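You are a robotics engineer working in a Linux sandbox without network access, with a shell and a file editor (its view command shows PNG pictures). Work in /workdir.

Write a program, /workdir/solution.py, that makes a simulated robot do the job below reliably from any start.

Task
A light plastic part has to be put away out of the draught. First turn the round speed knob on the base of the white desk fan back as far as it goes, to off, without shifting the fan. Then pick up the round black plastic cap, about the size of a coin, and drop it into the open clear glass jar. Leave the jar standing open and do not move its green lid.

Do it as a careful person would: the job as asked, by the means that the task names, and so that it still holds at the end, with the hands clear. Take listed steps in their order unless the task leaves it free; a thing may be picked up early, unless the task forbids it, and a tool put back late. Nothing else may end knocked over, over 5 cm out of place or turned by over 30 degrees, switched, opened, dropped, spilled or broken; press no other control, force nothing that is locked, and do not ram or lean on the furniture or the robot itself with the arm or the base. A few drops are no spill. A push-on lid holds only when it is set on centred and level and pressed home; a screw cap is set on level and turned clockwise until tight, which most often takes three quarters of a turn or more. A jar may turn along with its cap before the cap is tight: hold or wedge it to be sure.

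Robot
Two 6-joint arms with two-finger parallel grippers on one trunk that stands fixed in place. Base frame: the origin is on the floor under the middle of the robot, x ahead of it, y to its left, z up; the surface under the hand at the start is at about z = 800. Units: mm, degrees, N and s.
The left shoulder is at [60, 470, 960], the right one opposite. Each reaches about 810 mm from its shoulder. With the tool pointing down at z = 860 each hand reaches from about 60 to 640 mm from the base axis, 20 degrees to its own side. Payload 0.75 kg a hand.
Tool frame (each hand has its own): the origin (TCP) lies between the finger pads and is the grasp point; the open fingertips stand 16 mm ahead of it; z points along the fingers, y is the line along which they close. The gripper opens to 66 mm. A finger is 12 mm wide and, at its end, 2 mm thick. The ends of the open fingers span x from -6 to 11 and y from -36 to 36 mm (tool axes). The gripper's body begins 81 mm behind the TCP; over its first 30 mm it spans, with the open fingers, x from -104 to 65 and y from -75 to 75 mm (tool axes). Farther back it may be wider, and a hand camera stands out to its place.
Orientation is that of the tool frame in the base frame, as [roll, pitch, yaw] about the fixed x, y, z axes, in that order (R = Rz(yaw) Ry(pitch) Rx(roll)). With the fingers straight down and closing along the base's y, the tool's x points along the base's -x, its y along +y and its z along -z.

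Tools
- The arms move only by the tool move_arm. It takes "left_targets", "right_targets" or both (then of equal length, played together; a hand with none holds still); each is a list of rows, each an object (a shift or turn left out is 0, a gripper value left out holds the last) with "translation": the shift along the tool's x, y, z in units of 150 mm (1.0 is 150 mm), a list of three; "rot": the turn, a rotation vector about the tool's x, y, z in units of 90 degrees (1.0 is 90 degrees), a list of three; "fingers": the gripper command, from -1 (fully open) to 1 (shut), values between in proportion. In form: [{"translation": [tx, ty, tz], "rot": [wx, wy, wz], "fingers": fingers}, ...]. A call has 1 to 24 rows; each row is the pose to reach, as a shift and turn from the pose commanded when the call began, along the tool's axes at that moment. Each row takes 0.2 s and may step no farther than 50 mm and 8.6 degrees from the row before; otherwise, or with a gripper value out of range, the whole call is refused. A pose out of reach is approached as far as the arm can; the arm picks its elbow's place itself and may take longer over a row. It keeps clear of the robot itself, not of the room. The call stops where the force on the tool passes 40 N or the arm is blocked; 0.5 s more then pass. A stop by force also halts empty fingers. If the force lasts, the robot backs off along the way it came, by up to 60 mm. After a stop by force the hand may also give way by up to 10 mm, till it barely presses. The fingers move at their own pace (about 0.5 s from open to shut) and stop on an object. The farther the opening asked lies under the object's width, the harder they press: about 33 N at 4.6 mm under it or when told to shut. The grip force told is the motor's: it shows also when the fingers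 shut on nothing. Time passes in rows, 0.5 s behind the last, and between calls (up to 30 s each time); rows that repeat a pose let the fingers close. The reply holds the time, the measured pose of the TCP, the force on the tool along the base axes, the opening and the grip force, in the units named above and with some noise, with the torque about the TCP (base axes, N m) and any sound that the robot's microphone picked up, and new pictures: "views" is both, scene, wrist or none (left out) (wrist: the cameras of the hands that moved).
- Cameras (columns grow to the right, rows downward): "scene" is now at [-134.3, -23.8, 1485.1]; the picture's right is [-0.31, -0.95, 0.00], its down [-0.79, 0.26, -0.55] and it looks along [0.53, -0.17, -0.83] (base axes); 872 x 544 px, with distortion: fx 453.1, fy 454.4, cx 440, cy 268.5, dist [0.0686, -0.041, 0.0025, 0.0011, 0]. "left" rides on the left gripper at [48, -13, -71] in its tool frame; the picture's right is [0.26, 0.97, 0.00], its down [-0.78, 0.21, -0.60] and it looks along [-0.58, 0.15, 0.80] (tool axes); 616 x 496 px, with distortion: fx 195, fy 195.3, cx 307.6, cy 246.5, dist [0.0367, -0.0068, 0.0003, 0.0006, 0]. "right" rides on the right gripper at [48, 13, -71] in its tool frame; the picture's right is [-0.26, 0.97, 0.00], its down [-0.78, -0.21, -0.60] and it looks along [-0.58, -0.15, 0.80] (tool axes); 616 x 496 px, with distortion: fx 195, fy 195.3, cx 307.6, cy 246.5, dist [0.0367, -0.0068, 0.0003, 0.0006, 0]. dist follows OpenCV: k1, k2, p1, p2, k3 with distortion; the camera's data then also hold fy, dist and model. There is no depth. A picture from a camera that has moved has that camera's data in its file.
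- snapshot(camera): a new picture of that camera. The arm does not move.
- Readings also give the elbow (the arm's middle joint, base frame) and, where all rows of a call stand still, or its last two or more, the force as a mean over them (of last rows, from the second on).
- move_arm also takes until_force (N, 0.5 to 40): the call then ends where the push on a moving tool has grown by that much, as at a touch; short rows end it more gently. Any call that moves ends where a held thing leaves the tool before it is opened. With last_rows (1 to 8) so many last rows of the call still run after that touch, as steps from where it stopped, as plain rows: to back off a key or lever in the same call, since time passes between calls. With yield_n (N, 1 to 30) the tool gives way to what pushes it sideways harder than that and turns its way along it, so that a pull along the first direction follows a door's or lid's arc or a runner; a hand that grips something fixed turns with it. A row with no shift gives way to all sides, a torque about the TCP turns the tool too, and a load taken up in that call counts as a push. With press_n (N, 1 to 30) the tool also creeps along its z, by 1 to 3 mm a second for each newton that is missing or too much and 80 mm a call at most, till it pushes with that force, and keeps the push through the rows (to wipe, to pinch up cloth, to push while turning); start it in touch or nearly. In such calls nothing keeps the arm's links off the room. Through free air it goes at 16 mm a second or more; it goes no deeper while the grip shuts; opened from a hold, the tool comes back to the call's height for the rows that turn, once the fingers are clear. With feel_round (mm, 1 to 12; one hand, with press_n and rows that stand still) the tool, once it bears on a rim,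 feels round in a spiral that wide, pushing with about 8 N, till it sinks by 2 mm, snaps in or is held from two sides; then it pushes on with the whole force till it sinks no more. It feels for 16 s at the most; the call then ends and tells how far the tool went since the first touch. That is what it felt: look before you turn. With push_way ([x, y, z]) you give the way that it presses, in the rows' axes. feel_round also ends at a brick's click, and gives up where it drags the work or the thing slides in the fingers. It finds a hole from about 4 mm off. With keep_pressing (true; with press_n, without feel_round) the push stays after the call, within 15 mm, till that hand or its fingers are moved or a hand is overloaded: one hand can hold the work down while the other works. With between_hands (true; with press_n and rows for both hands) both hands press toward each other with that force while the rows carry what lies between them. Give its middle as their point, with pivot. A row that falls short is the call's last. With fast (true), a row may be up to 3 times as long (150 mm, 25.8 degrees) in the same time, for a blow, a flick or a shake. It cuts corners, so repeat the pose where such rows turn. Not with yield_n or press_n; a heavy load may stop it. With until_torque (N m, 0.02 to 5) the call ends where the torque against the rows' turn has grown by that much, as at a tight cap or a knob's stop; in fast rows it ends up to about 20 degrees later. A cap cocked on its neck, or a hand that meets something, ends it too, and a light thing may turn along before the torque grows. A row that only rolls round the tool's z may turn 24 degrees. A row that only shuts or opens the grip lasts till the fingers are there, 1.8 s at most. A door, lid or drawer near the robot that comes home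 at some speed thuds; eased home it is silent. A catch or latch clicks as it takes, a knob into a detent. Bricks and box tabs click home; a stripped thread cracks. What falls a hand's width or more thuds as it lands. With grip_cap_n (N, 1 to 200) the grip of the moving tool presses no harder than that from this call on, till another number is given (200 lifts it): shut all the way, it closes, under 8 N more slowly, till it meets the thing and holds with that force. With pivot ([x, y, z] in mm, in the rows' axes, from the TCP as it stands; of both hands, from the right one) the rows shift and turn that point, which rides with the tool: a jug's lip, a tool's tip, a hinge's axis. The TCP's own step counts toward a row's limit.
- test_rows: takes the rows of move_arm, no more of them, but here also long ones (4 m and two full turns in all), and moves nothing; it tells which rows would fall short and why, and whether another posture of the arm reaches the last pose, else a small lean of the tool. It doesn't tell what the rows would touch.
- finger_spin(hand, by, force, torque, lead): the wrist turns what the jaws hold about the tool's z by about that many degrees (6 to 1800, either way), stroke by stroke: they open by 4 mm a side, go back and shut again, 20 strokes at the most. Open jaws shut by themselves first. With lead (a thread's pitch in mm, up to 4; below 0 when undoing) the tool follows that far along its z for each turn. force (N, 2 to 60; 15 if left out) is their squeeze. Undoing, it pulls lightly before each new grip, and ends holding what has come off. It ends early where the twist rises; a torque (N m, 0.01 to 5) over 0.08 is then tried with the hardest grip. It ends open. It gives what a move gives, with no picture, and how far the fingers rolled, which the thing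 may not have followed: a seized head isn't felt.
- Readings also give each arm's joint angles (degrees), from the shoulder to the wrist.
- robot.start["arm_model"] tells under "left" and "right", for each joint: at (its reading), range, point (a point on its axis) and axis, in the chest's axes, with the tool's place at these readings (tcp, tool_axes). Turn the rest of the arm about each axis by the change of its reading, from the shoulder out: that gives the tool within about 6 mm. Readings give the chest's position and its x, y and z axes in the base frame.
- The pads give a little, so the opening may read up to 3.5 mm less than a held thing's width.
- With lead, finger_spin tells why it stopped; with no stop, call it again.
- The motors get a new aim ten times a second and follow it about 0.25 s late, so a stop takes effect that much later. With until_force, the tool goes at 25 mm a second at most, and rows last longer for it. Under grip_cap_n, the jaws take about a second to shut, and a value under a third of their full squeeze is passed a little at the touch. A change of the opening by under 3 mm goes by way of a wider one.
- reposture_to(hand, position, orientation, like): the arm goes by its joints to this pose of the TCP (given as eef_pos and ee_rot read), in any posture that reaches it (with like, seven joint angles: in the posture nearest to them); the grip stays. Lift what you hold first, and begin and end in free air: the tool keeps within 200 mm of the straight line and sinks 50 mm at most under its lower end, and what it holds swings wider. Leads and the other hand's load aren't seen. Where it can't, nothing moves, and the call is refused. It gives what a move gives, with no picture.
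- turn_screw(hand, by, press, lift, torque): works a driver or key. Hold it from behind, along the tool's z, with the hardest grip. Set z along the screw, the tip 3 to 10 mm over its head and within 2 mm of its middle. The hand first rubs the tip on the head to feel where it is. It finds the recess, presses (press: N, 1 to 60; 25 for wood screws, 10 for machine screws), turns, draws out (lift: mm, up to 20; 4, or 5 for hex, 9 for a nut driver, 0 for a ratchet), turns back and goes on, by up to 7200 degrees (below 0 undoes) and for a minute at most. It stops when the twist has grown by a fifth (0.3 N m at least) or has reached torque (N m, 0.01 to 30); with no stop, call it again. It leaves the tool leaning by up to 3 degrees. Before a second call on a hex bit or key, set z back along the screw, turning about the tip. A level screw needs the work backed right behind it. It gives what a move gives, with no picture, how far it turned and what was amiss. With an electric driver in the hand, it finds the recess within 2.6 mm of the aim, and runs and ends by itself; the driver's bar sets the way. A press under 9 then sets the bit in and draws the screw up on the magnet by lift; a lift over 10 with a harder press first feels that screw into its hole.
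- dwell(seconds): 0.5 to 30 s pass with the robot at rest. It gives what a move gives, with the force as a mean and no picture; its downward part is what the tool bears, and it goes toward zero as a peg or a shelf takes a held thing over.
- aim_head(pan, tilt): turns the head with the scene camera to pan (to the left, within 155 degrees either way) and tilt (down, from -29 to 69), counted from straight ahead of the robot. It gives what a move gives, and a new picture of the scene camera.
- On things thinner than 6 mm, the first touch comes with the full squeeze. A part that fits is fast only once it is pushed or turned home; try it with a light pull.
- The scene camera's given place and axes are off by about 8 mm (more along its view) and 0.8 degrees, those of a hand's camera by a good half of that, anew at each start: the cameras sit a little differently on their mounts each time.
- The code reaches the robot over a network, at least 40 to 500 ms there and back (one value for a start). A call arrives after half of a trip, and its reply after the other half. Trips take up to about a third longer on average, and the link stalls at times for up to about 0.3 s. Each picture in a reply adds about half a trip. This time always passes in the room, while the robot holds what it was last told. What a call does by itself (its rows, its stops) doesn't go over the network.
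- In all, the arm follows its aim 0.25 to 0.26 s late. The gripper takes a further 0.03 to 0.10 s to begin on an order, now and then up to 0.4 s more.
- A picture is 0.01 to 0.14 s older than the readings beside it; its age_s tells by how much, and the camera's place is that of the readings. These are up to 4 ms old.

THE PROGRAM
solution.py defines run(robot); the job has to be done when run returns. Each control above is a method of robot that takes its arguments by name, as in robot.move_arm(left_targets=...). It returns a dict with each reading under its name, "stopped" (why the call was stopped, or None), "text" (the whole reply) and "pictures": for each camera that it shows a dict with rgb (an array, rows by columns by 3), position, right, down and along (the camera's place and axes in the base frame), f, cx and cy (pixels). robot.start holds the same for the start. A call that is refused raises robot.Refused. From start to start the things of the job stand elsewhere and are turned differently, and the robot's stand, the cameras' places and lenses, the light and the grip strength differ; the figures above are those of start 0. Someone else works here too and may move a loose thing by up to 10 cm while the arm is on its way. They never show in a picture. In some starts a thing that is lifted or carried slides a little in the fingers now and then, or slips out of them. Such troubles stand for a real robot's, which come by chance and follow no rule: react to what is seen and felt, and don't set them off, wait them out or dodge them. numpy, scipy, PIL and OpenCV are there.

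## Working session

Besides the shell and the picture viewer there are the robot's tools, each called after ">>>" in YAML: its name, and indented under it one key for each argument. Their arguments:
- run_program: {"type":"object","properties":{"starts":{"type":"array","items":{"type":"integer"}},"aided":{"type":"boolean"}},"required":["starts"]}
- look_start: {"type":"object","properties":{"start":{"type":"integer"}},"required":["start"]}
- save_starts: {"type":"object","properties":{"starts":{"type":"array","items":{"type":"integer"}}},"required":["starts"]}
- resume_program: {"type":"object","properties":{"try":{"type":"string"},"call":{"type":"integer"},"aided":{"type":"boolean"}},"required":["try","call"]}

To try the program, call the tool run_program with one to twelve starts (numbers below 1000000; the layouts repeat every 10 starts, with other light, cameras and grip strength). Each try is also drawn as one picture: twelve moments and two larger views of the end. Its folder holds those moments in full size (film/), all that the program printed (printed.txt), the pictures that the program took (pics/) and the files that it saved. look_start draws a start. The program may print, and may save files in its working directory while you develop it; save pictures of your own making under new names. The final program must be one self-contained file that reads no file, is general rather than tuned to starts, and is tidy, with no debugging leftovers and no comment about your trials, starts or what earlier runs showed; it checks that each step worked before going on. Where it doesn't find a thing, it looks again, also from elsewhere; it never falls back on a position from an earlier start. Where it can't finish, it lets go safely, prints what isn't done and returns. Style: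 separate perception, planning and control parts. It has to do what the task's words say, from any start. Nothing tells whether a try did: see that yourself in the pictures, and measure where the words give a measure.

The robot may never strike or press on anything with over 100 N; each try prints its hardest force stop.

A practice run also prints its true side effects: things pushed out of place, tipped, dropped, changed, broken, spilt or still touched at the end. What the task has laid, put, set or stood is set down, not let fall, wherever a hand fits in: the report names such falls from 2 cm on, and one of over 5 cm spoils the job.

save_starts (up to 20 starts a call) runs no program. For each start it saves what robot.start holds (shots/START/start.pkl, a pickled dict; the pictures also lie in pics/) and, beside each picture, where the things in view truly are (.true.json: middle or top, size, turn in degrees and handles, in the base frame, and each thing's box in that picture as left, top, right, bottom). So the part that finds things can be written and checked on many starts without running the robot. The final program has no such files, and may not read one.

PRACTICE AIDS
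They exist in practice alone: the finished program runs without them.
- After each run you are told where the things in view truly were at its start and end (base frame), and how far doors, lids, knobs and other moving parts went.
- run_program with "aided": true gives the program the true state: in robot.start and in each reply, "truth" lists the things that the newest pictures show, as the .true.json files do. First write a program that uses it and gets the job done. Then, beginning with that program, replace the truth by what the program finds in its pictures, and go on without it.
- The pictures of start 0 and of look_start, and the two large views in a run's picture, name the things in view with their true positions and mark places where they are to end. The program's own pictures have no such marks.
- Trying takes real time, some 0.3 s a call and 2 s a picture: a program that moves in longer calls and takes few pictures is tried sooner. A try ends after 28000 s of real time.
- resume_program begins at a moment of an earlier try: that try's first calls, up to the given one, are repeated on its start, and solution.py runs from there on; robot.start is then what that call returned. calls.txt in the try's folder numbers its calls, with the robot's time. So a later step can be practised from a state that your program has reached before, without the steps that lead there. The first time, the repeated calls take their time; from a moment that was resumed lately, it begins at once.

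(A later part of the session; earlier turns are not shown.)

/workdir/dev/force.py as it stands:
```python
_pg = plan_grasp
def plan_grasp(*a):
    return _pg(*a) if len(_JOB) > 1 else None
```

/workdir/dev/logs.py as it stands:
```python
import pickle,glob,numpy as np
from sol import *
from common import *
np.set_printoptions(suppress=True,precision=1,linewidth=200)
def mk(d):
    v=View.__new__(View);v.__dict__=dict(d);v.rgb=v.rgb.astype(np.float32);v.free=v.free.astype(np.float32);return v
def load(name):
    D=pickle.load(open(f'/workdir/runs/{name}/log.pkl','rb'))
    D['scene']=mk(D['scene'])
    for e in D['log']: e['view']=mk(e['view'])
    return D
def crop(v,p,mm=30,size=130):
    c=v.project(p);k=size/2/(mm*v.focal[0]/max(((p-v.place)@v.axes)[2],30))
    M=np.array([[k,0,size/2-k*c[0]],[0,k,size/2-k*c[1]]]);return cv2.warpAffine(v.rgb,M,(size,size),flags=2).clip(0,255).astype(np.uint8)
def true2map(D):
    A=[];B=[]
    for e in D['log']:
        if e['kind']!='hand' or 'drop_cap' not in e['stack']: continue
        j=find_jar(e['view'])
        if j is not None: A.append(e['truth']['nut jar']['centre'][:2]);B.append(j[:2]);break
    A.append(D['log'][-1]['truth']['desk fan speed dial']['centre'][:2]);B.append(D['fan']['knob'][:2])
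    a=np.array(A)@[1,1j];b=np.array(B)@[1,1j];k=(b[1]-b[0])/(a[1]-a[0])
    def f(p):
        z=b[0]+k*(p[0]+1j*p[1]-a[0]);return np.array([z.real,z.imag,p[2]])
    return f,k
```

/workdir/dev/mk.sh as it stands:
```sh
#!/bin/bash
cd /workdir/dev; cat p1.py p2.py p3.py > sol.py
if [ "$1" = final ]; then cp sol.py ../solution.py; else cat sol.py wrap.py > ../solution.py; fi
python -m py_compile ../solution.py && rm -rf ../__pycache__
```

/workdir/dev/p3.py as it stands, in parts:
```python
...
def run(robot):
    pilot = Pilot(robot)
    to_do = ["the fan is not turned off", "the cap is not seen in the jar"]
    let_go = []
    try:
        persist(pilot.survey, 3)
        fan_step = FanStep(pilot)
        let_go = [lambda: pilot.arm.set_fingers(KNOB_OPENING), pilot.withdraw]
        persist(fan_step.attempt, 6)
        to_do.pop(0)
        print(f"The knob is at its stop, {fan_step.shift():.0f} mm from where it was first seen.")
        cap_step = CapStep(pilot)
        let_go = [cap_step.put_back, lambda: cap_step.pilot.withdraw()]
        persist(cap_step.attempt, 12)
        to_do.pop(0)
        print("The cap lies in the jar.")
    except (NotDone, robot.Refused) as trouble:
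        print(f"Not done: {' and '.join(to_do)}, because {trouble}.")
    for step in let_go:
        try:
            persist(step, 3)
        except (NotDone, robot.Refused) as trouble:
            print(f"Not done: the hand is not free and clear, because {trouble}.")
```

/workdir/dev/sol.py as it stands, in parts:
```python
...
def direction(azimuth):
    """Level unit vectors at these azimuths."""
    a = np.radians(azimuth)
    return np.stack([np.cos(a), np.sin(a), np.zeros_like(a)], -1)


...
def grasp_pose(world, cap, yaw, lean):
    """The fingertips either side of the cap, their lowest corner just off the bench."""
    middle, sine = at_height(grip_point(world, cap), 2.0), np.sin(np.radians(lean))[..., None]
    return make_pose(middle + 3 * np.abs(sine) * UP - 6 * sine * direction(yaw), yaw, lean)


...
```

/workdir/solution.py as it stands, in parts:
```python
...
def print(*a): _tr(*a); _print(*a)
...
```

>>> run_program:
  starts: [49,40,71]
  aided: true

```text
start 49: the program ran to its end; ended at 636 s after 360 calls; force stops 0; side effects: none; picture: runs/030_start49/film.png
truly, at the start (base frame, mm): desk fan speed dial middle [480.0, -260.0, 847.0], turned to 80.0 degrees (shut 0.0, open 120.0); hinge cap middle [321.0, -117.0, 805.0], turned 118.0 degrees; nut jar middle [370.0, -11.0, 844.0], turned -163.0 degrees; desk fan vanes middle [480.0, -288.0, 1065.0], turned to 18658.4 degrees (shut 0.0, open 180.0); desk fan middle [480.0, -330.0, 999.0], turned 180.0 degrees; lid middle [380.0, 130.0, 807.0], turned -90.0 degrees; spray bottle middle [350.0, 303.0, 935.0], turned -90.0 degrees; kitchen scale middle [558.0, 30.0, 809.0], turned 0.0 degrees; cleaning brush middle [515.0, 220.0, 817.0], turned -78.0 degrees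; kitchen scale tare button middle [613.0, -56.0, 819.0], slid to -0.0 (shut 0.0, open 2.0); spares drawer middle [423.0, 130.0, 680.0], slid to 0.0 (shut 0.0, open 300.0)
truly, at the end (base frame, mm): desk fan speed dial middle [480.0, -260.0, 847.0], turned to -0.0 degrees (shut 0.0, open 120.0); hinge cap middle [253.0, -58.0, 805.0], turned 109.0 degrees; nut jar middle [370.0, -11.0, 844.0], turned -163.0 degrees; spray bottle trigger middle [350.0, 339.0, 1025.0], turned to -0.0 degrees (shut 0.0, open 20.0); desk fan vanes middle [480.0, -288.0, 1065.0], turned to 221588.6 degrees (shut 0.0, open 180.0); lid middle [380.0, 130.0, 807.0], turned -90.0 degrees; spray bottle middle [350.0, 303.0, 935.0], turned -90.0 degrees; desk fan middle [480.0, -330.0, 999.0], turned 180.0 degrees; kitchen scale middle [558.0, 30.0, 809.0], turned 0.0 degrees; cleaning rag middle [373.0, 548.0, 801.0], its own corners [[266.0, 645.0, 801.0], [274.0, 447.0, 801.0], [473.0, 455.0, 801.0], [465.0, 652.0, 801.0]], 100% lying open; kitchen scale tare button middle [613.0, -56.0, 819.0], slid to -0.0 (shut 0.0, open 2.0)
truly, parts that move: desk fan speed dial turns from 0 (shut) to 120 (open) degrees: 80 at the start, -0 to 80 on the way, -0 at the end; desk fan vanes turns from 0 (shut) to 180 (open) degrees: 18658.4 at the start, 18658.4 to 221589 on the way, 221589 at the end; kitchen scale tare button slides from 0 (shut) to 2 (open) mm: -0 at the start, -0 to -0 on the way, -0 at the end; spares drawer slides from 0 (shut) to 300 (open) mm: 0 at the start, 0 to 0 on the way, 0 at the end; spray bottle trigger turns from 0 (shut) to 20 (open) degrees: -0 at the start, -0 to -0 on the way, -0 at the end; middle right small parts cabinet drawer slides from 0 (shut) to 117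 (open) mm: 0 at the start, 0 to 0 on the way, 0 at the end; top right small parts cabinet drawer slides from 0 (shut) to 117 (open) mm: 0 at the start, 0 to 0 on the way, 0 at the end; bottom right small parts cabinet drawer slides from 0 (shut) to 117 (open) mm: 0 at the start, 0 to 0 on the way, 0 at the end
The knob is at its stop, 0 mm from where it was first seen.
EXP -40 9 {'err': 'the cap is not where it was se'}
EXP -40 12 rel [ 9.6  1.  -7.7] z 5.3 fwd 12.3 w 11.2 11.0 moved -2 tilt 1 2
EXP -40 7 rel [ 4.8  1.8 -5.9] z 3.6 fwd 7.5 w 16.2 16.2 moved -0 tilt 0 0
EXP -40 15 rel [ 10.8   0.1 -10.2] z 4.0 fwd 14.9 w 10.1 10.0 moved -0 tilt 1 1
EXP -30 7 rel [ 6.2 -1.5 -5.1] z 3.9 fwd 7.9 w 16.3 16.3 moved -1 tilt 0 2
EXP -30 10 rel [ 8.   0.5 -4.7] z 4.9 fwd 9.2 w 15.2 15.2 moved -1 tilt 0 1
EXP -50 10 no plan
EXP -50 14 no plan
EXP 30 7 rel [-4.5 -1.3 -5.5] z 2.5 fwd -6.7 w 16.4 16.4 moved 0 tilt 1 0
EXP -40 4 rel [ 1.8  1.7 -1.6] z 4.9 fwd 2.4 w 16.4 16.4 moved 2 tilt 0 1
EXP -30 3 rel [ 0.5  0.6 -4. ] z 1.8 fwd 2.4 w 16.1 16.1 moved 1 tilt 0 1
The cap lies in the jar.

start 40: the program ran to its end; ended at 472 s after 328 calls; force stops 0; side effects: none; picture: runs/030_start40/film.png
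truly, at the start (base frame, mm): desk fan speed dial middle [480.0, -260.0, 847.0], turned to 80.0 degrees (shut 0.0, open 120.0); hinge cap middle [407.0, -102.0, 805.0], turned 173.0 degrees; nut jar middle [293.0, -2.0, 844.0], turned 135.0 degrees; desk fan vanes middle [480.0, -288.0, 1065.0], turned to 18380.2 degrees (shut 0.0, open 180.0); lid middle [380.0, 130.0, 807.0], turned -90.0 degrees; spray bottle trigger middle [350.0, 339.0, 1025.0], turned to -0.0 degrees (shut 0.0, open 20.0); spray bottle middle [350.0, 303.0, 935.0], turned -90.0 degrees; desk fan middle [480.0, -330.0, 999.0], turned 180.0 degrees; kitchen scale middle [558.0, 30.0, 809.0], turned 0.0 degrees; cleaning brush middle [515.0, 220.0, 817.0], turned -78.0 degrees; kitchen scale tare button middle [613.0, -56.0, 819.0], slid to -0.0 (shut 0.0, open 2.0); lid middle [610.0, 250.0, 847.0], turned -120.0 degrees
truly, at the end (base frame, mm): desk fan speed dial middle [480.0, -260.0, 847.0], turned to -0.0 degrees (shut 0.0, open 120.0); hinge cap middle [334.0, -151.0, 805.0], turned -169.0 degrees; nut jar middle [293.0, -2.0, 844.0], turned 135.0 degrees; spray bottle trigger middle [350.0, 339.0, 1025.0], turned to -0.0 degrees (shut 0.0, open 20.0); desk fan vanes middle [480.0, -288.0, 1065.0], turned to 188108.8 degrees (shut 0.0, open 180.0); desk fan middle [480.0, -330.0, 999.0], turned -180.0 degrees; spray bottle middle [350.0, 303.0, 935.0], turned -90.0 degrees; lid middle [380.0, 130.0, 807.0], turned -90.0 degrees; kitchen scale middle [558.0, 30.0, 809.0], turned 0.0 degrees; kitchen scale tare button middle [613.0, -56.0, 819.0], slid to -0.0 (shut 0.0, open 2.0); cleaning rag middle [373.0, 548.0, 801.0], its own corners [[266.0, 645.0, 801.0], [274.0, 447.0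, 801.0], [473.0, 455.0, 801.0], [465.0, 652.0, 801.0]], 100% lying open
truly, parts that move: desk fan speed dial turns from 0 (shut) to 120 (open) degrees: 80 at the start, -0 to 81.8 on the way, -0 at the end; desk fan vanes turns from 0 (shut) to 180 (open) degrees: 18380.2 at the start, 18380.2 to 188109 on the way, 188109 at the end; spray bottle trigger turns from 0 (shut) to 20 (open) degrees: -0 at the start, -0 to -0 on the way, -0 at the end; kitchen scale tare button slides from 0 (shut) to 2 (open) mm: -0 at the start, -0 to -0 on the way, -0 at the end; middle right small parts cabinet drawer slides from 0 (shut) to 117 (open) mm: 0 at the start, 0 to 0 on the way, 0 at the end; top right small parts cabinet drawer slides from 0 (shut) to 117 (open) mm: 0 at the start, 0 to 0 on the way, 0 at the end; bottom right small parts cabinet drawer slides from 0 (shut) to 117 (open) mm: 0 at the start, 0 to 0 on the way, 0 at the end; desk lamp switch slides from 0 (shut) to 2 (open) mm: -0 at the start, -0 to -0 on the way, -0 at the end
The knob is at its stop, 0 mm from where it was first seen.
EXP -40 9 {'err': 'the cap does not show between '}
EXP -40 12 rel [ 8.3  0.5 -8.6] z 3.7 fwd 11.8 w 16.3 16.3 moved -0 tilt 0 0
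EXP -40 7 rel [ 5.2  0.5 -5.4] z 4.2 fwd 7.4 w 16.3 16.3 moved -0 tilt 0 1
EXP -40 15 rel [11.5  0.2 -9.6] z 5.1 fwd 15.0 w 11.0 11.0 moved -1 tilt 0 1
EXP -30 7 rel [ 5.  -0.4 -5.3] z 3.0 fwd 7.0 w 16.3 16.3 moved -1 tilt 0 0
EXP -30 10 rel [ 7.6  0.8 -7.1] z 2.6 fwd 10.1 w 16.3 16.3 moved -0 tilt 0 0
EXP -50 10 no plan
EXP -50 14 no plan
EXP 30 7 rel [-4.9 -0.3 -4.8] z 3.3 fwd -6.7 w 16.3 16.3 moved 0 tilt 0 1
EXP -40 4 rel [ 2.8  1.5 -3.1] z 4.4 fwd 4.1 w 16.1 16.1 moved 2 tilt 0 1
EXP -30 3 rel [ 2.2  0.6 -3. ] z 3.5 fwd 3.4 w 16.1 16.1 moved 1 tilt 0 0
The cap lies in the jar.

start 71: the program ran to its end; ended at 313 s after 144 calls; force stops 0; side effects: none; picture: runs/030_start71/film.png
truly, at the start (base frame, mm): desk fan speed dial middle [480.0, -210.0, 847.0], turned to 80.0 degrees (shut 0.0, open 120.0); hinge cap middle [434.0, -59.0, 805.0], turned 25.0 degrees; nut jar middle [371.0, 10.0, 844.0], turned -55.0 degrees; desk fan vanes middle [480.0, -238.0, 1065.0], turned to 18506.6 degrees (shut 0.0, open 180.0); lid middle [380.0, 180.0, 807.0], turned -90.0 degrees; desk fan middle [480.0, -280.0, 999.0], turned 180.0 degrees; spray bottle trigger middle [350.0, 389.0, 1025.0], turned to -0.0 degrees (shut 0.0, open 20.0); spray bottle middle [350.0, 353.0, 935.0], turned -90.0 degrees; kitchen scale middle [558.0, 80.0, 809.0], turned 0.0 degrees; cleaning brush middle [515.0, 270.0, 817.0], turned -78.0 degrees; kitchen scale tare button middle [613.0, -6.0, 819.0], slid to -0.0 (shut 0.0, open 2.0)
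truly, at the end (base frame, mm): desk fan speed dial middle [480.0, -210.0, 847.0], turned to -0.0 degrees (shut 0.0, open 120.0); hinge cap middle [434.0, -59.0, 805.0], turned 25.0 degrees; nut jar middle [343.0, -81.0, 844.0], turned -59.0 degrees; spray bottle trigger middle [350.0, 389.0, 1025.0], turned to -0.0 degrees (shut 0.0, open 20.0); desk fan vanes middle [480.0, -238.0, 1065.0], turned to 176108.1 degrees (shut 0.0, open 180.0); desk fan middle [480.0, -280.0, 999.0], turned -180.0 degrees; spray bottle middle [350.0, 353.0, 935.0], turned -90.0 degrees; lid middle [380.0, 180.0, 807.0], turned -90.0 degrees; kitchen scale middle [558.0, 80.0, 809.0], turned 0.0 degrees; kitchen scale tare button middle [613.0, -6.0, 819.0], slid to -0.0 (shut 0.0, open 2.0); cleaning rag middle [373.0, 598.0, 801.0], its own corners [[266.0, 695.0, 801.0], [274.0, 497.0, 801.0], [473.0, 505.0, 801.0], [465.0, 702.0, 801.0]], 100% lying open
truly, parts that move: desk fan speed dial turns from 0 (shut) to 120 (open) degrees: 80 at the start, -0 to 80.4 on the way, -0 at the end; desk fan vanes turns from 0 (shut) to 180 (open) degrees: 18506.6 at the start, 18506.6 to 176108 on the way, 176108 at the end; spray bottle trigger turns from 0 (shut) to 20 (open) degrees: -0 at the start, -0 to -0 on the way, -0 at the end; kitchen scale tare button slides from 0 (shut) to 2 (open) mm: -0 at the start, -0 to -0 on the way, -0 at the end; middle right small parts cabinet drawer slides from 0 (shut) to 117 (open) mm: 0 at the start, 0 to 0 on the way, 0 at the end; top right small parts cabinet drawer slides from 0 (shut) to 117 (open) mm: 0 at the start, 0 to 0 on the way, 0 at the end; bottom right small parts cabinet drawer slides from 0 (shut) to 117 (open) mm: 0 at the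 start, 0 to 0 on the way, 0 at the end; slotted terminal screw turns from 0 (shut) to 340 (open) degrees: 0 at the start, 0 to 0 on the way, 0 at the end
The knob is at its stop, 1 mm from where it was first seen.
EXP -40 9 no plan
EXP -40 12 no plan
EXP -40 7 no plan
EXP -40 15 no plan
EXP -30 7 {'err': 'the jar has been moved'}
EXP -30 10 no plan
EXP -50 10 no plan
EXP -50 14 no plan
EXP 30 7 no plan
EXP -40 4 no plan
EXP -30 3 no plan
The cap lies in the jar.
```

```bash
cd /workdir/dev; python - <<'E'
s=open('p2.py').read()
s=s.replace('''    """The fingertips either side of the cap, their lowest corner just off the bench."""
''','''    """The fingertips either side of the cap, their lowest corner just off the bench.  Leaning
    fingers reach past its middle, or they would squeeze it out ahead of them."""
''')
s=s.replace("UP - 6 * sine * direction(yaw), yaw, lean)","UP - 12 * sine * direction(yaw), yaw, lean)")
open('p2.py','w').write(s)
s=open('p3.py').read()
s=s.replace("except (NotDone, robot.Refused) as trouble:\n        print(f\"Not done: {' and","except Exception as trouble:    # whatever has gone wrong, the hand still has to let go\n        print(f\"Not done: {' and")
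open('p3.py','w').write(s)
E
./mk.sh; tail -28 sol.py; awk 'length>100' sol.py; cat force.py >> ../solution.py; (timeout 550 python t48.py > /tmp/t48.txt 2>&1 &)
```

```text
            if len(troubles) == attempts or troubles[-4:] == troubles[-1:] * 4:
                raise
            print(f"Trying again, because {trouble}.")


def run(robot):
    pilot = Pilot(robot)
    to_do = ["the fan is not turned off", "the cap is not seen in the jar"]
    let_go = []
    try:
        persist(pilot.survey, 3)
        fan_step = FanStep(pilot)
        let_go = [lambda: pilot.arm.set_fingers(KNOB_OPENING), pilot.withdraw]
        persist(fan_step.attempt, 6)
        to_do.pop(0)
        print(f"The knob is at its stop, {fan_step.shift():.0f} mm from where it was first seen.")
        cap_step = CapStep(pilot)
        let_go = [cap_step.put_back, lambda: cap_step.pilot.withdraw()]
        persist(cap_step.attempt, 12)
        to_do.pop(0)
        print("The cap lies in the jar.")
    except Exception as trouble:    # whatever has gone wrong, the hand still has to let go
        print(f"Not done: {' and '.join(to_do)}, because {trouble}.")
    for step in let_go:
        try:
            persist(step, 3)
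        except (NotDone, robot.Refused) as trouble:
            print(f"Not done: the hand is not free and clear, because {trouble}.")
```

>>> run_program:
  starts: [71,60,75]
  aided: true

```text
start 71: the program ran to its end; ended at 341 s after 161 calls; force stops 0; side effects: none; picture: runs/031_start71/film.png
truly, at the start (base frame, mm): desk fan speed dial middle [480.0, -210.0, 847.0], turned to 80.0 degrees (shut 0.0, open 120.0); hinge cap middle [434.0, -59.0, 805.0], turned 25.0 degrees; nut jar middle [371.0, 10.0, 844.0], turned -55.0 degrees; desk fan vanes middle [480.0, -238.0, 1065.0], turned to 18506.6 degrees (shut 0.0, open 180.0); lid middle [380.0, 180.0, 807.0], turned -90.0 degrees; desk fan middle [480.0, -280.0, 999.0], turned 180.0 degrees; spray bottle trigger middle [350.0, 389.0, 1025.0], turned to -0.0 degrees (shut 0.0, open 20.0); spray bottle middle [350.0, 353.0, 935.0], turned -90.0 degrees; kitchen scale middle [558.0, 80.0, 809.0], turned 0.0 degrees; cleaning brush middle [515.0, 270.0, 817.0], turned -78.0 degrees; kitchen scale tare button middle [613.0, -6.0, 819.0], slid to -0.0 (shut 0.0, open 2.0)
truly, at the end (base frame, mm): desk fan speed dial middle [480.0, -210.0, 847.0], turned to -0.0 degrees (shut 0.0, open 120.0); hinge cap middle [276.0, 22.0, 812.0], turned 139.0 degrees; nut jar middle [291.0, 38.0, 844.0], turned -56.0 degrees; spray bottle trigger middle [350.0, 389.0, 1025.0], turned to -0.0 degrees (shut 0.0, open 20.0); desk fan vanes middle [480.0, -238.0, 1065.0], turned to 181653.8 degrees (shut 0.0, open 180.0); spray bottle middle [350.0, 353.0, 935.0], turned -90.0 degrees; lid middle [380.0, 180.0, 807.0], turned -90.0 degrees; desk fan middle [480.0, -280.0, 999.0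], turned -180.0 degrees; kitchen scale middle [558.0, 80.0, 809.0], turned 0.0 degrees; kitchen scale tare button middle [613.0, -6.0, 819.0], slid to -0.0 (shut 0.0, open 2.0); cleaning rag middle [373.0, 598.0, 801.0], its own corners [[266.0, 695.0, 801.0], [274.0, 497.0, 801.0], [473.0, 505.0, 801.0], [465.0, 702.0, 801.0]], 100% lying open; cleaning brush middle [515.0, 270.0, 817.0], turned -78.0 degrees; test probe middle [677.0, 3.0, 806.0], turned -95.0 degrees; cross-head terminal screw middle [523.0, 394.0, 828.0], turned to 0.0 degrees (shut 0.0, open 340.0)
truly, parts that move: desk fan speed dial turns from 0 (shut) to 120 (open) degrees: 80 at the start, -0 to 82.4 on the way, -0 at the end; desk fan vanes turns from 0 (shut) to 180 (open) degrees: 18506.6 at the start, 18506.6 to 181654 on the way, 181654 at the end; spray bottle trigger turns from 0 (shut) to 20 (open) degrees: -0 at the start, -0 to -0 on the way, -0 at the end; kitchen scale tare button slides from 0 (shut) to 2 (open) mm: -0 at the start, -0 to -0 on the way, -0 at the end; middle right small parts cabinet drawer slides from 0 (shut) to 117 (open) mm: 0 at the start, 0 to 0 on the way, 0 at the end; top right small parts cabinet drawer slides from 0 (shut) to 117 (open) mm: 0 at the start, 0 to 0 on the way, 0 at the end; bottom right small parts cabinet drawer slides from 0 (shut) to 117 (open) mm: 0 at the start, 0 to 0 on the way, 0 at the end; spares drawer slides from 0 (shut) to 300 (open) mm: 0 at the start, 0 to 0 on the way, 0 at the end
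The knob is at its stop, 1 mm from where it was first seen.
Trying again, because the cap lay out of the working arm's reach.
Trying again, because the cap lay out of the working arm's reach.
Trying again, because the jar has been moved.
The cap lies in the jar.

start 60: the program ran to its end; ended at 253 s after 135 calls; force stops 0; side effects: none; picture: runs/031_start60/film.png
truly, at the start (base frame, mm): desk fan speed dial middle [480.0, -260.0, 847.0], turned to 80.0 degrees (shut 0.0, open 120.0); hinge cap middle [407.0, -102.0, 805.0], turned 173.0 degrees; nut jar middle [293.0, -2.0, 844.0], turned 135.0 degrees; desk fan vanes middle [480.0, -288.0, 1065.0], turned to 18911.3 degrees (shut 0.0, open 180.0); lid middle [380.0, 130.0, 807.0], turned -90.0 degrees; desk fan middle [480.0, -330.0, 999.0], turned 180.0 degrees; spray bottle trigger middle [350.0, 339.0, 1025.0], turned to -0.0 degrees (shut 0.0, open 20.0); spray bottle middle [350.0, 302.0, 935.0], turned -90.0 degrees; kitchen scale middle [558.0, 30.0, 809.0], turned 0.0 degrees; cleaning brush middle [515.0, 220.0, 817.0], turned -78.0 degrees; kitchen scale tare button middle [613.0, -56.0, 819.0], slid to -0.0 (shut 0.0, open 2.0)
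truly, at the end (base frame, mm): desk fan speed dial middle [480.0, -260.0, 847.0], turned to -0.0 degrees (shut 0.0, open 120.0); hinge cap middle [304.0, -17.0, 813.0], turned -138.0 degrees; nut jar middle [293.0, -2.0, 844.0], turned 135.0 degrees; lid middle [380.0, 130.0, 807.0], turned -90.0 degrees; spray bottle middle [350.0, 302.0, 935.0], turned -90.0 degrees; kitchen scale middle [558.0, 30.0, 809.0], turned 0.0 degrees; desk fan vanes middle [480.0, -288.0, 1065.0], turned to 201321.1 degrees (shut 0.0, open 180.0); cleaning brush middle [515.0, 220.0, 817.0], turned -78.0 degrees; kitchen scale tare button middle [613.0, -56.0, 819.0], slid to -0.0 (shut 0.0, open 2.0); spares drawer middle [423.0, 130.0, 680.0], slid to 0.0 (shut 0.0, open 300.0); desk fan middle [480.0, -330.0, 999.0], turned -180.0 degrees; lid middle [610.0, 250.0, 847.0], turned -120.0 degrees; flux jar middle [610.0, 250.0, 825.0], turned -120.0 degrees; test probe middle [677.0, -47.0, 806.0], turned -95.0 degrees; cross-head terminal screw middle [523.0, 344.0, 828.0], turned to 0.0 degrees (shut 0.0, open 340.0); terminal block middle [525.0, 360.0, 813.0], turned -97.0 degrees
truly, parts that move: desk fan speed dial turns from 0 (shut) to 120 (open) degrees: 80 at the start, -0 to 83 on the way, -0 at the end; desk fan vanes turns from 0 (shut) to 180 (open) degrees: 18911.3 at the start, 18911.3 to 201321 on the way, 201321 at the end; spray bottle trigger turns from 0 (shut) to 20 (open) degrees: -0 at the start, -0 to -0 on the way, -0 at the end; kitchen scale tare button slides from 0 (shut) to 2 (open) mm: -0 at the start, -0 to -0 on the way, -0 at the end; top right small parts cabinet drawer slides from 0 (shut) to 117 (open) mm: 0 at the start, 0 to 0 on the way,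 0 at the end; middle right small parts cabinet drawer slides from 0 (shut) to 117 (open) mm: 0 at the start, 0 to 0 on the way, 0 at the end; bottom right small parts cabinet drawer slides from 0 (shut) to 117 (open) mm: 0 at the start, 0 to 0 on the way, 0 at the end; desk lamp switch slides from 0 (shut) to 2 (open) mm: -0 at the start, -0 to -0 on the way, -0 at the end
The knob is at its stop, 1 mm from where it was first seen.
Trying again, because the cap lay out of the working arm's reach.
The cap lies in the jar.

start 75: the program ran to its end; ended at 258 s after 136 calls; force stops 0; side effects: none; picture: runs/031_start75/film.png
truly, at the start (base frame, mm): desk fan speed dial middle [530.0, -310.0, 847.0], turned to 80.0 degrees (shut 0.0, open 120.0); hinge cap middle [342.0, -127.0, 805.0], turned -144.0 degrees; nut jar middle [433.0, -111.0, 844.0], turned -69.0 degrees; spray bottle trigger middle [400.0, 289.0, 1025.0], turned to -0.0 degrees (shut 0.0, open 20.0); desk fan vanes middle [530.0, -338.0, 1065.0], turned to 17064.8 degrees (shut 0.0, open 180.0); desk fan middle [530.0, -380.0, 999.0], turned 180.0 degrees; spray bottle middle [400.0, 253.0, 935.0], turned -90.0 degrees; cleaning rag middle [423.0, 498.0, 801.0], its own corners [[316.0, 595.0, 801.0], [324.0, 397.0, 801.0], [523.0, 405.0, 801.0], [515.0, 602.0, 801.0]], 100% lying open; lamp driver board middle [575.0, 540.0, 809.0], turned -71.0 degrees; radio board middle [585.0, 435.0, 809.0], turned -114.0 degrees
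truly, at the end (base frame, mm): desk fan speed dial middle [529.0, -310.0, 847.0], turned to -0.0 degrees (shut 0.0, open 120.0); hinge cap middle [417.0, -111.0, 811.0], turned -72.0 degrees; nut jar middle [433.0, -111.0, 844.0], turned -69.0 degrees; lid middle [430.0, 80.0, 807.0], turned -90.0 degrees; spray bottle middle [400.0, 253.0, 935.0], turned -90.0 degrees; spray bottle trigger middle [400.0, 289.0, 1025.0], turned to -0.0 degrees (shut 0.0, open 20.0); kitchen scale middle [608.0, -20.0, 809.0], turned 0.0 degrees; cleaning brush middle [565.0, 170.0, 817.0], turned -78.0 degrees; desk fan vanes middle [530.0, -338.0, 1065.0], turned to 200462.1 degrees (shut 0.0, open 180.0); spares drawer middle [473.0, 80.0, 680.0], slid to 0.0 (shut 0.0, open 300.0); kitchen scale tare button middle [663.0, -106.0, 819.0], slid to -0.0 (shut 0.0, open 2.0); desk fan middle [530.0, -380.0, 999.0], turned -180.0 degrees; lid middle [660.0, 200.0, 847.0], turned -120.0 degrees; flux jar middle [660.0, 200.0, 825.0], turned -120.0 degrees; terminal block middle [575.0, 310.0, 813.0], turned -97.0 degrees; test probe middle [727.0, -97.0, 806.0], turned -95.0 degrees
truly, parts that move: desk fan speed dial turns from 0 (shut) to 120 (open) degrees: 80 at the start, 0 to 80.2 on the way, -0 at the end; spray bottle trigger turns from 0 (shut) to 20 (open) degrees: -0 at the start, -0 to -0 on the way, -0 at the end; desk fan vanes turns from 0 (shut) to 180 (open) degrees: 17064.8 at the start, 17064.8 to 200462 on the way, 200462 at the end; kitchen scale tare button slides from 0 (shut) to 2 (open) mm: -0 at the start, -0 to -0 on the way, -0 at the end; spares drawer slides from 0 (shut) to 300 (open) mm: 0 at the start, 0 to 0 on the way, 0 at the end; top right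 small parts cabinet drawer slides from 0 (shut) to 117 (open) mm: 0 at the start, 0 to 0 on the way, 0 at the end; middle right small parts cabinet drawer slides from 0 (shut) to 117 (open) mm: 0 at the start, 0 to 0 on the way, 0 at the end; bottom right small parts cabinet drawer slides from 0 (shut) to 117 (open) mm: 0 at the start, 0 to 0 on the way, 0 at the end
The knob is at its stop, 1 mm from where it was first seen.
Trying again, because the cap lay out of the working arm's reach.
The cap lies in the jar.
```

```bash
sleep 20; cat /tmp/t48.txt | cut -c1-200 | tail -5; pgrep -f t48.py; ls -la /tmp/a.png
```

```text
5 Fan(knob=array([ 524.4, -307.8,  848. ]), heading=92.01474755282155) Fan(knob=array([524.4, 307.7, 848. ]), heading=-92.0981330341531) [ 428.2 -111.1  873.5] [428.2 111.2 873.5] [386. 240. 800.] [ 3
1 [379.5   1.7 895.   55.9 -15. ]
1 [369.2 -44.  915.  -86.6   0. ]
5 [428.2 111.2 895.   57.6 -45. ]
5 [416.4 141.4 915.  -92.4  45. ]
-rw-r--r-- 1 agent agent 1252526 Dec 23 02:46 /tmp/a.png
```

View /tmp/a.png

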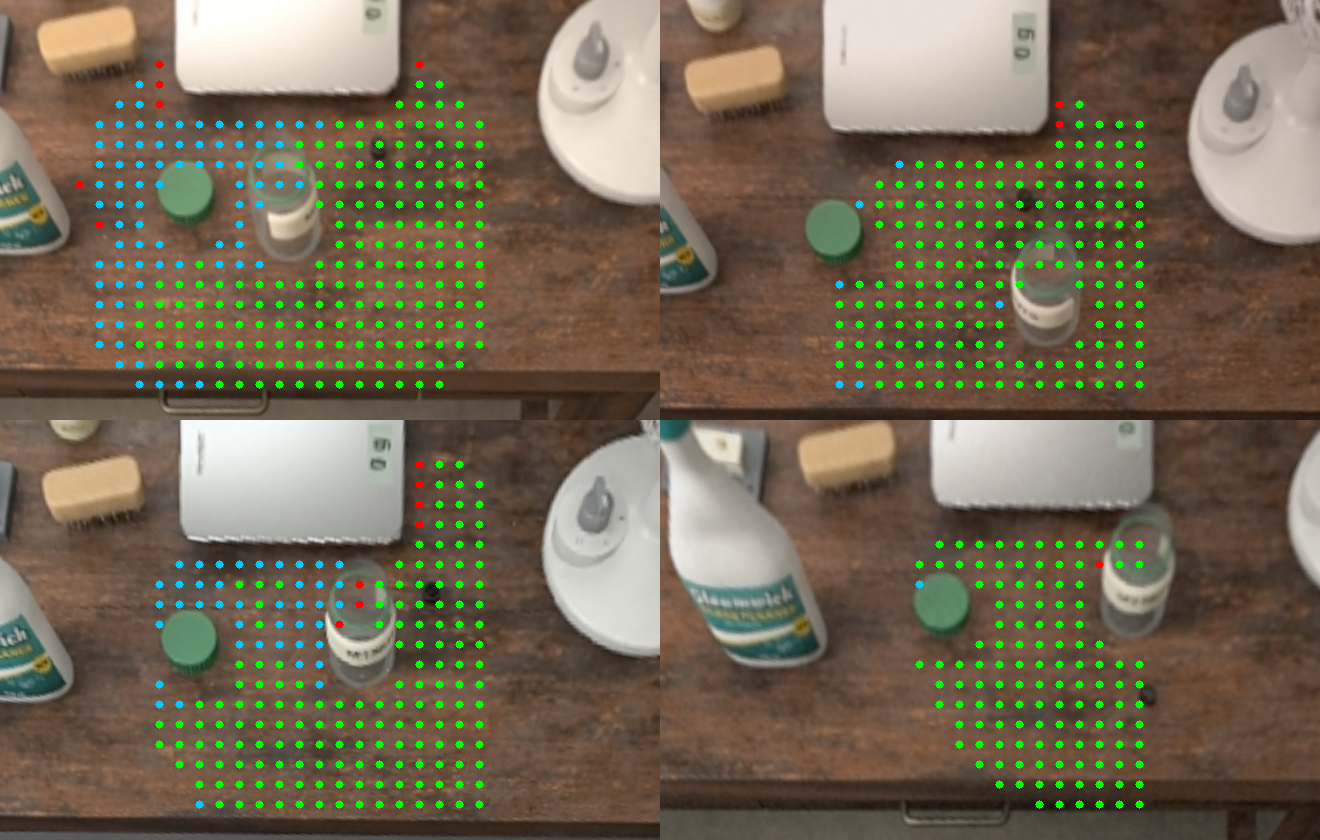

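```bash
cd /workdir/dev; ./mk.sh final; awk 'length>100' ../solution.py; wc -l ../solution.py; grep -n -i "open(\|pickle\|truth\b\|debug\|DEV " ../solution.py; python -m pyflakes ../solution.py 2>&1 | head; cp ../solution.py cand_032.py
```

```text
1458 ../solution.py
683:    def in_the_open(self, point, eye):
1024:        self.offset, self.twist = np.zeros(3), np.eye(3)    # from the readings to the truth
1299:                if self.world.in_the_open(cap, view.place)]
python3.13: No module named pyflakes
```

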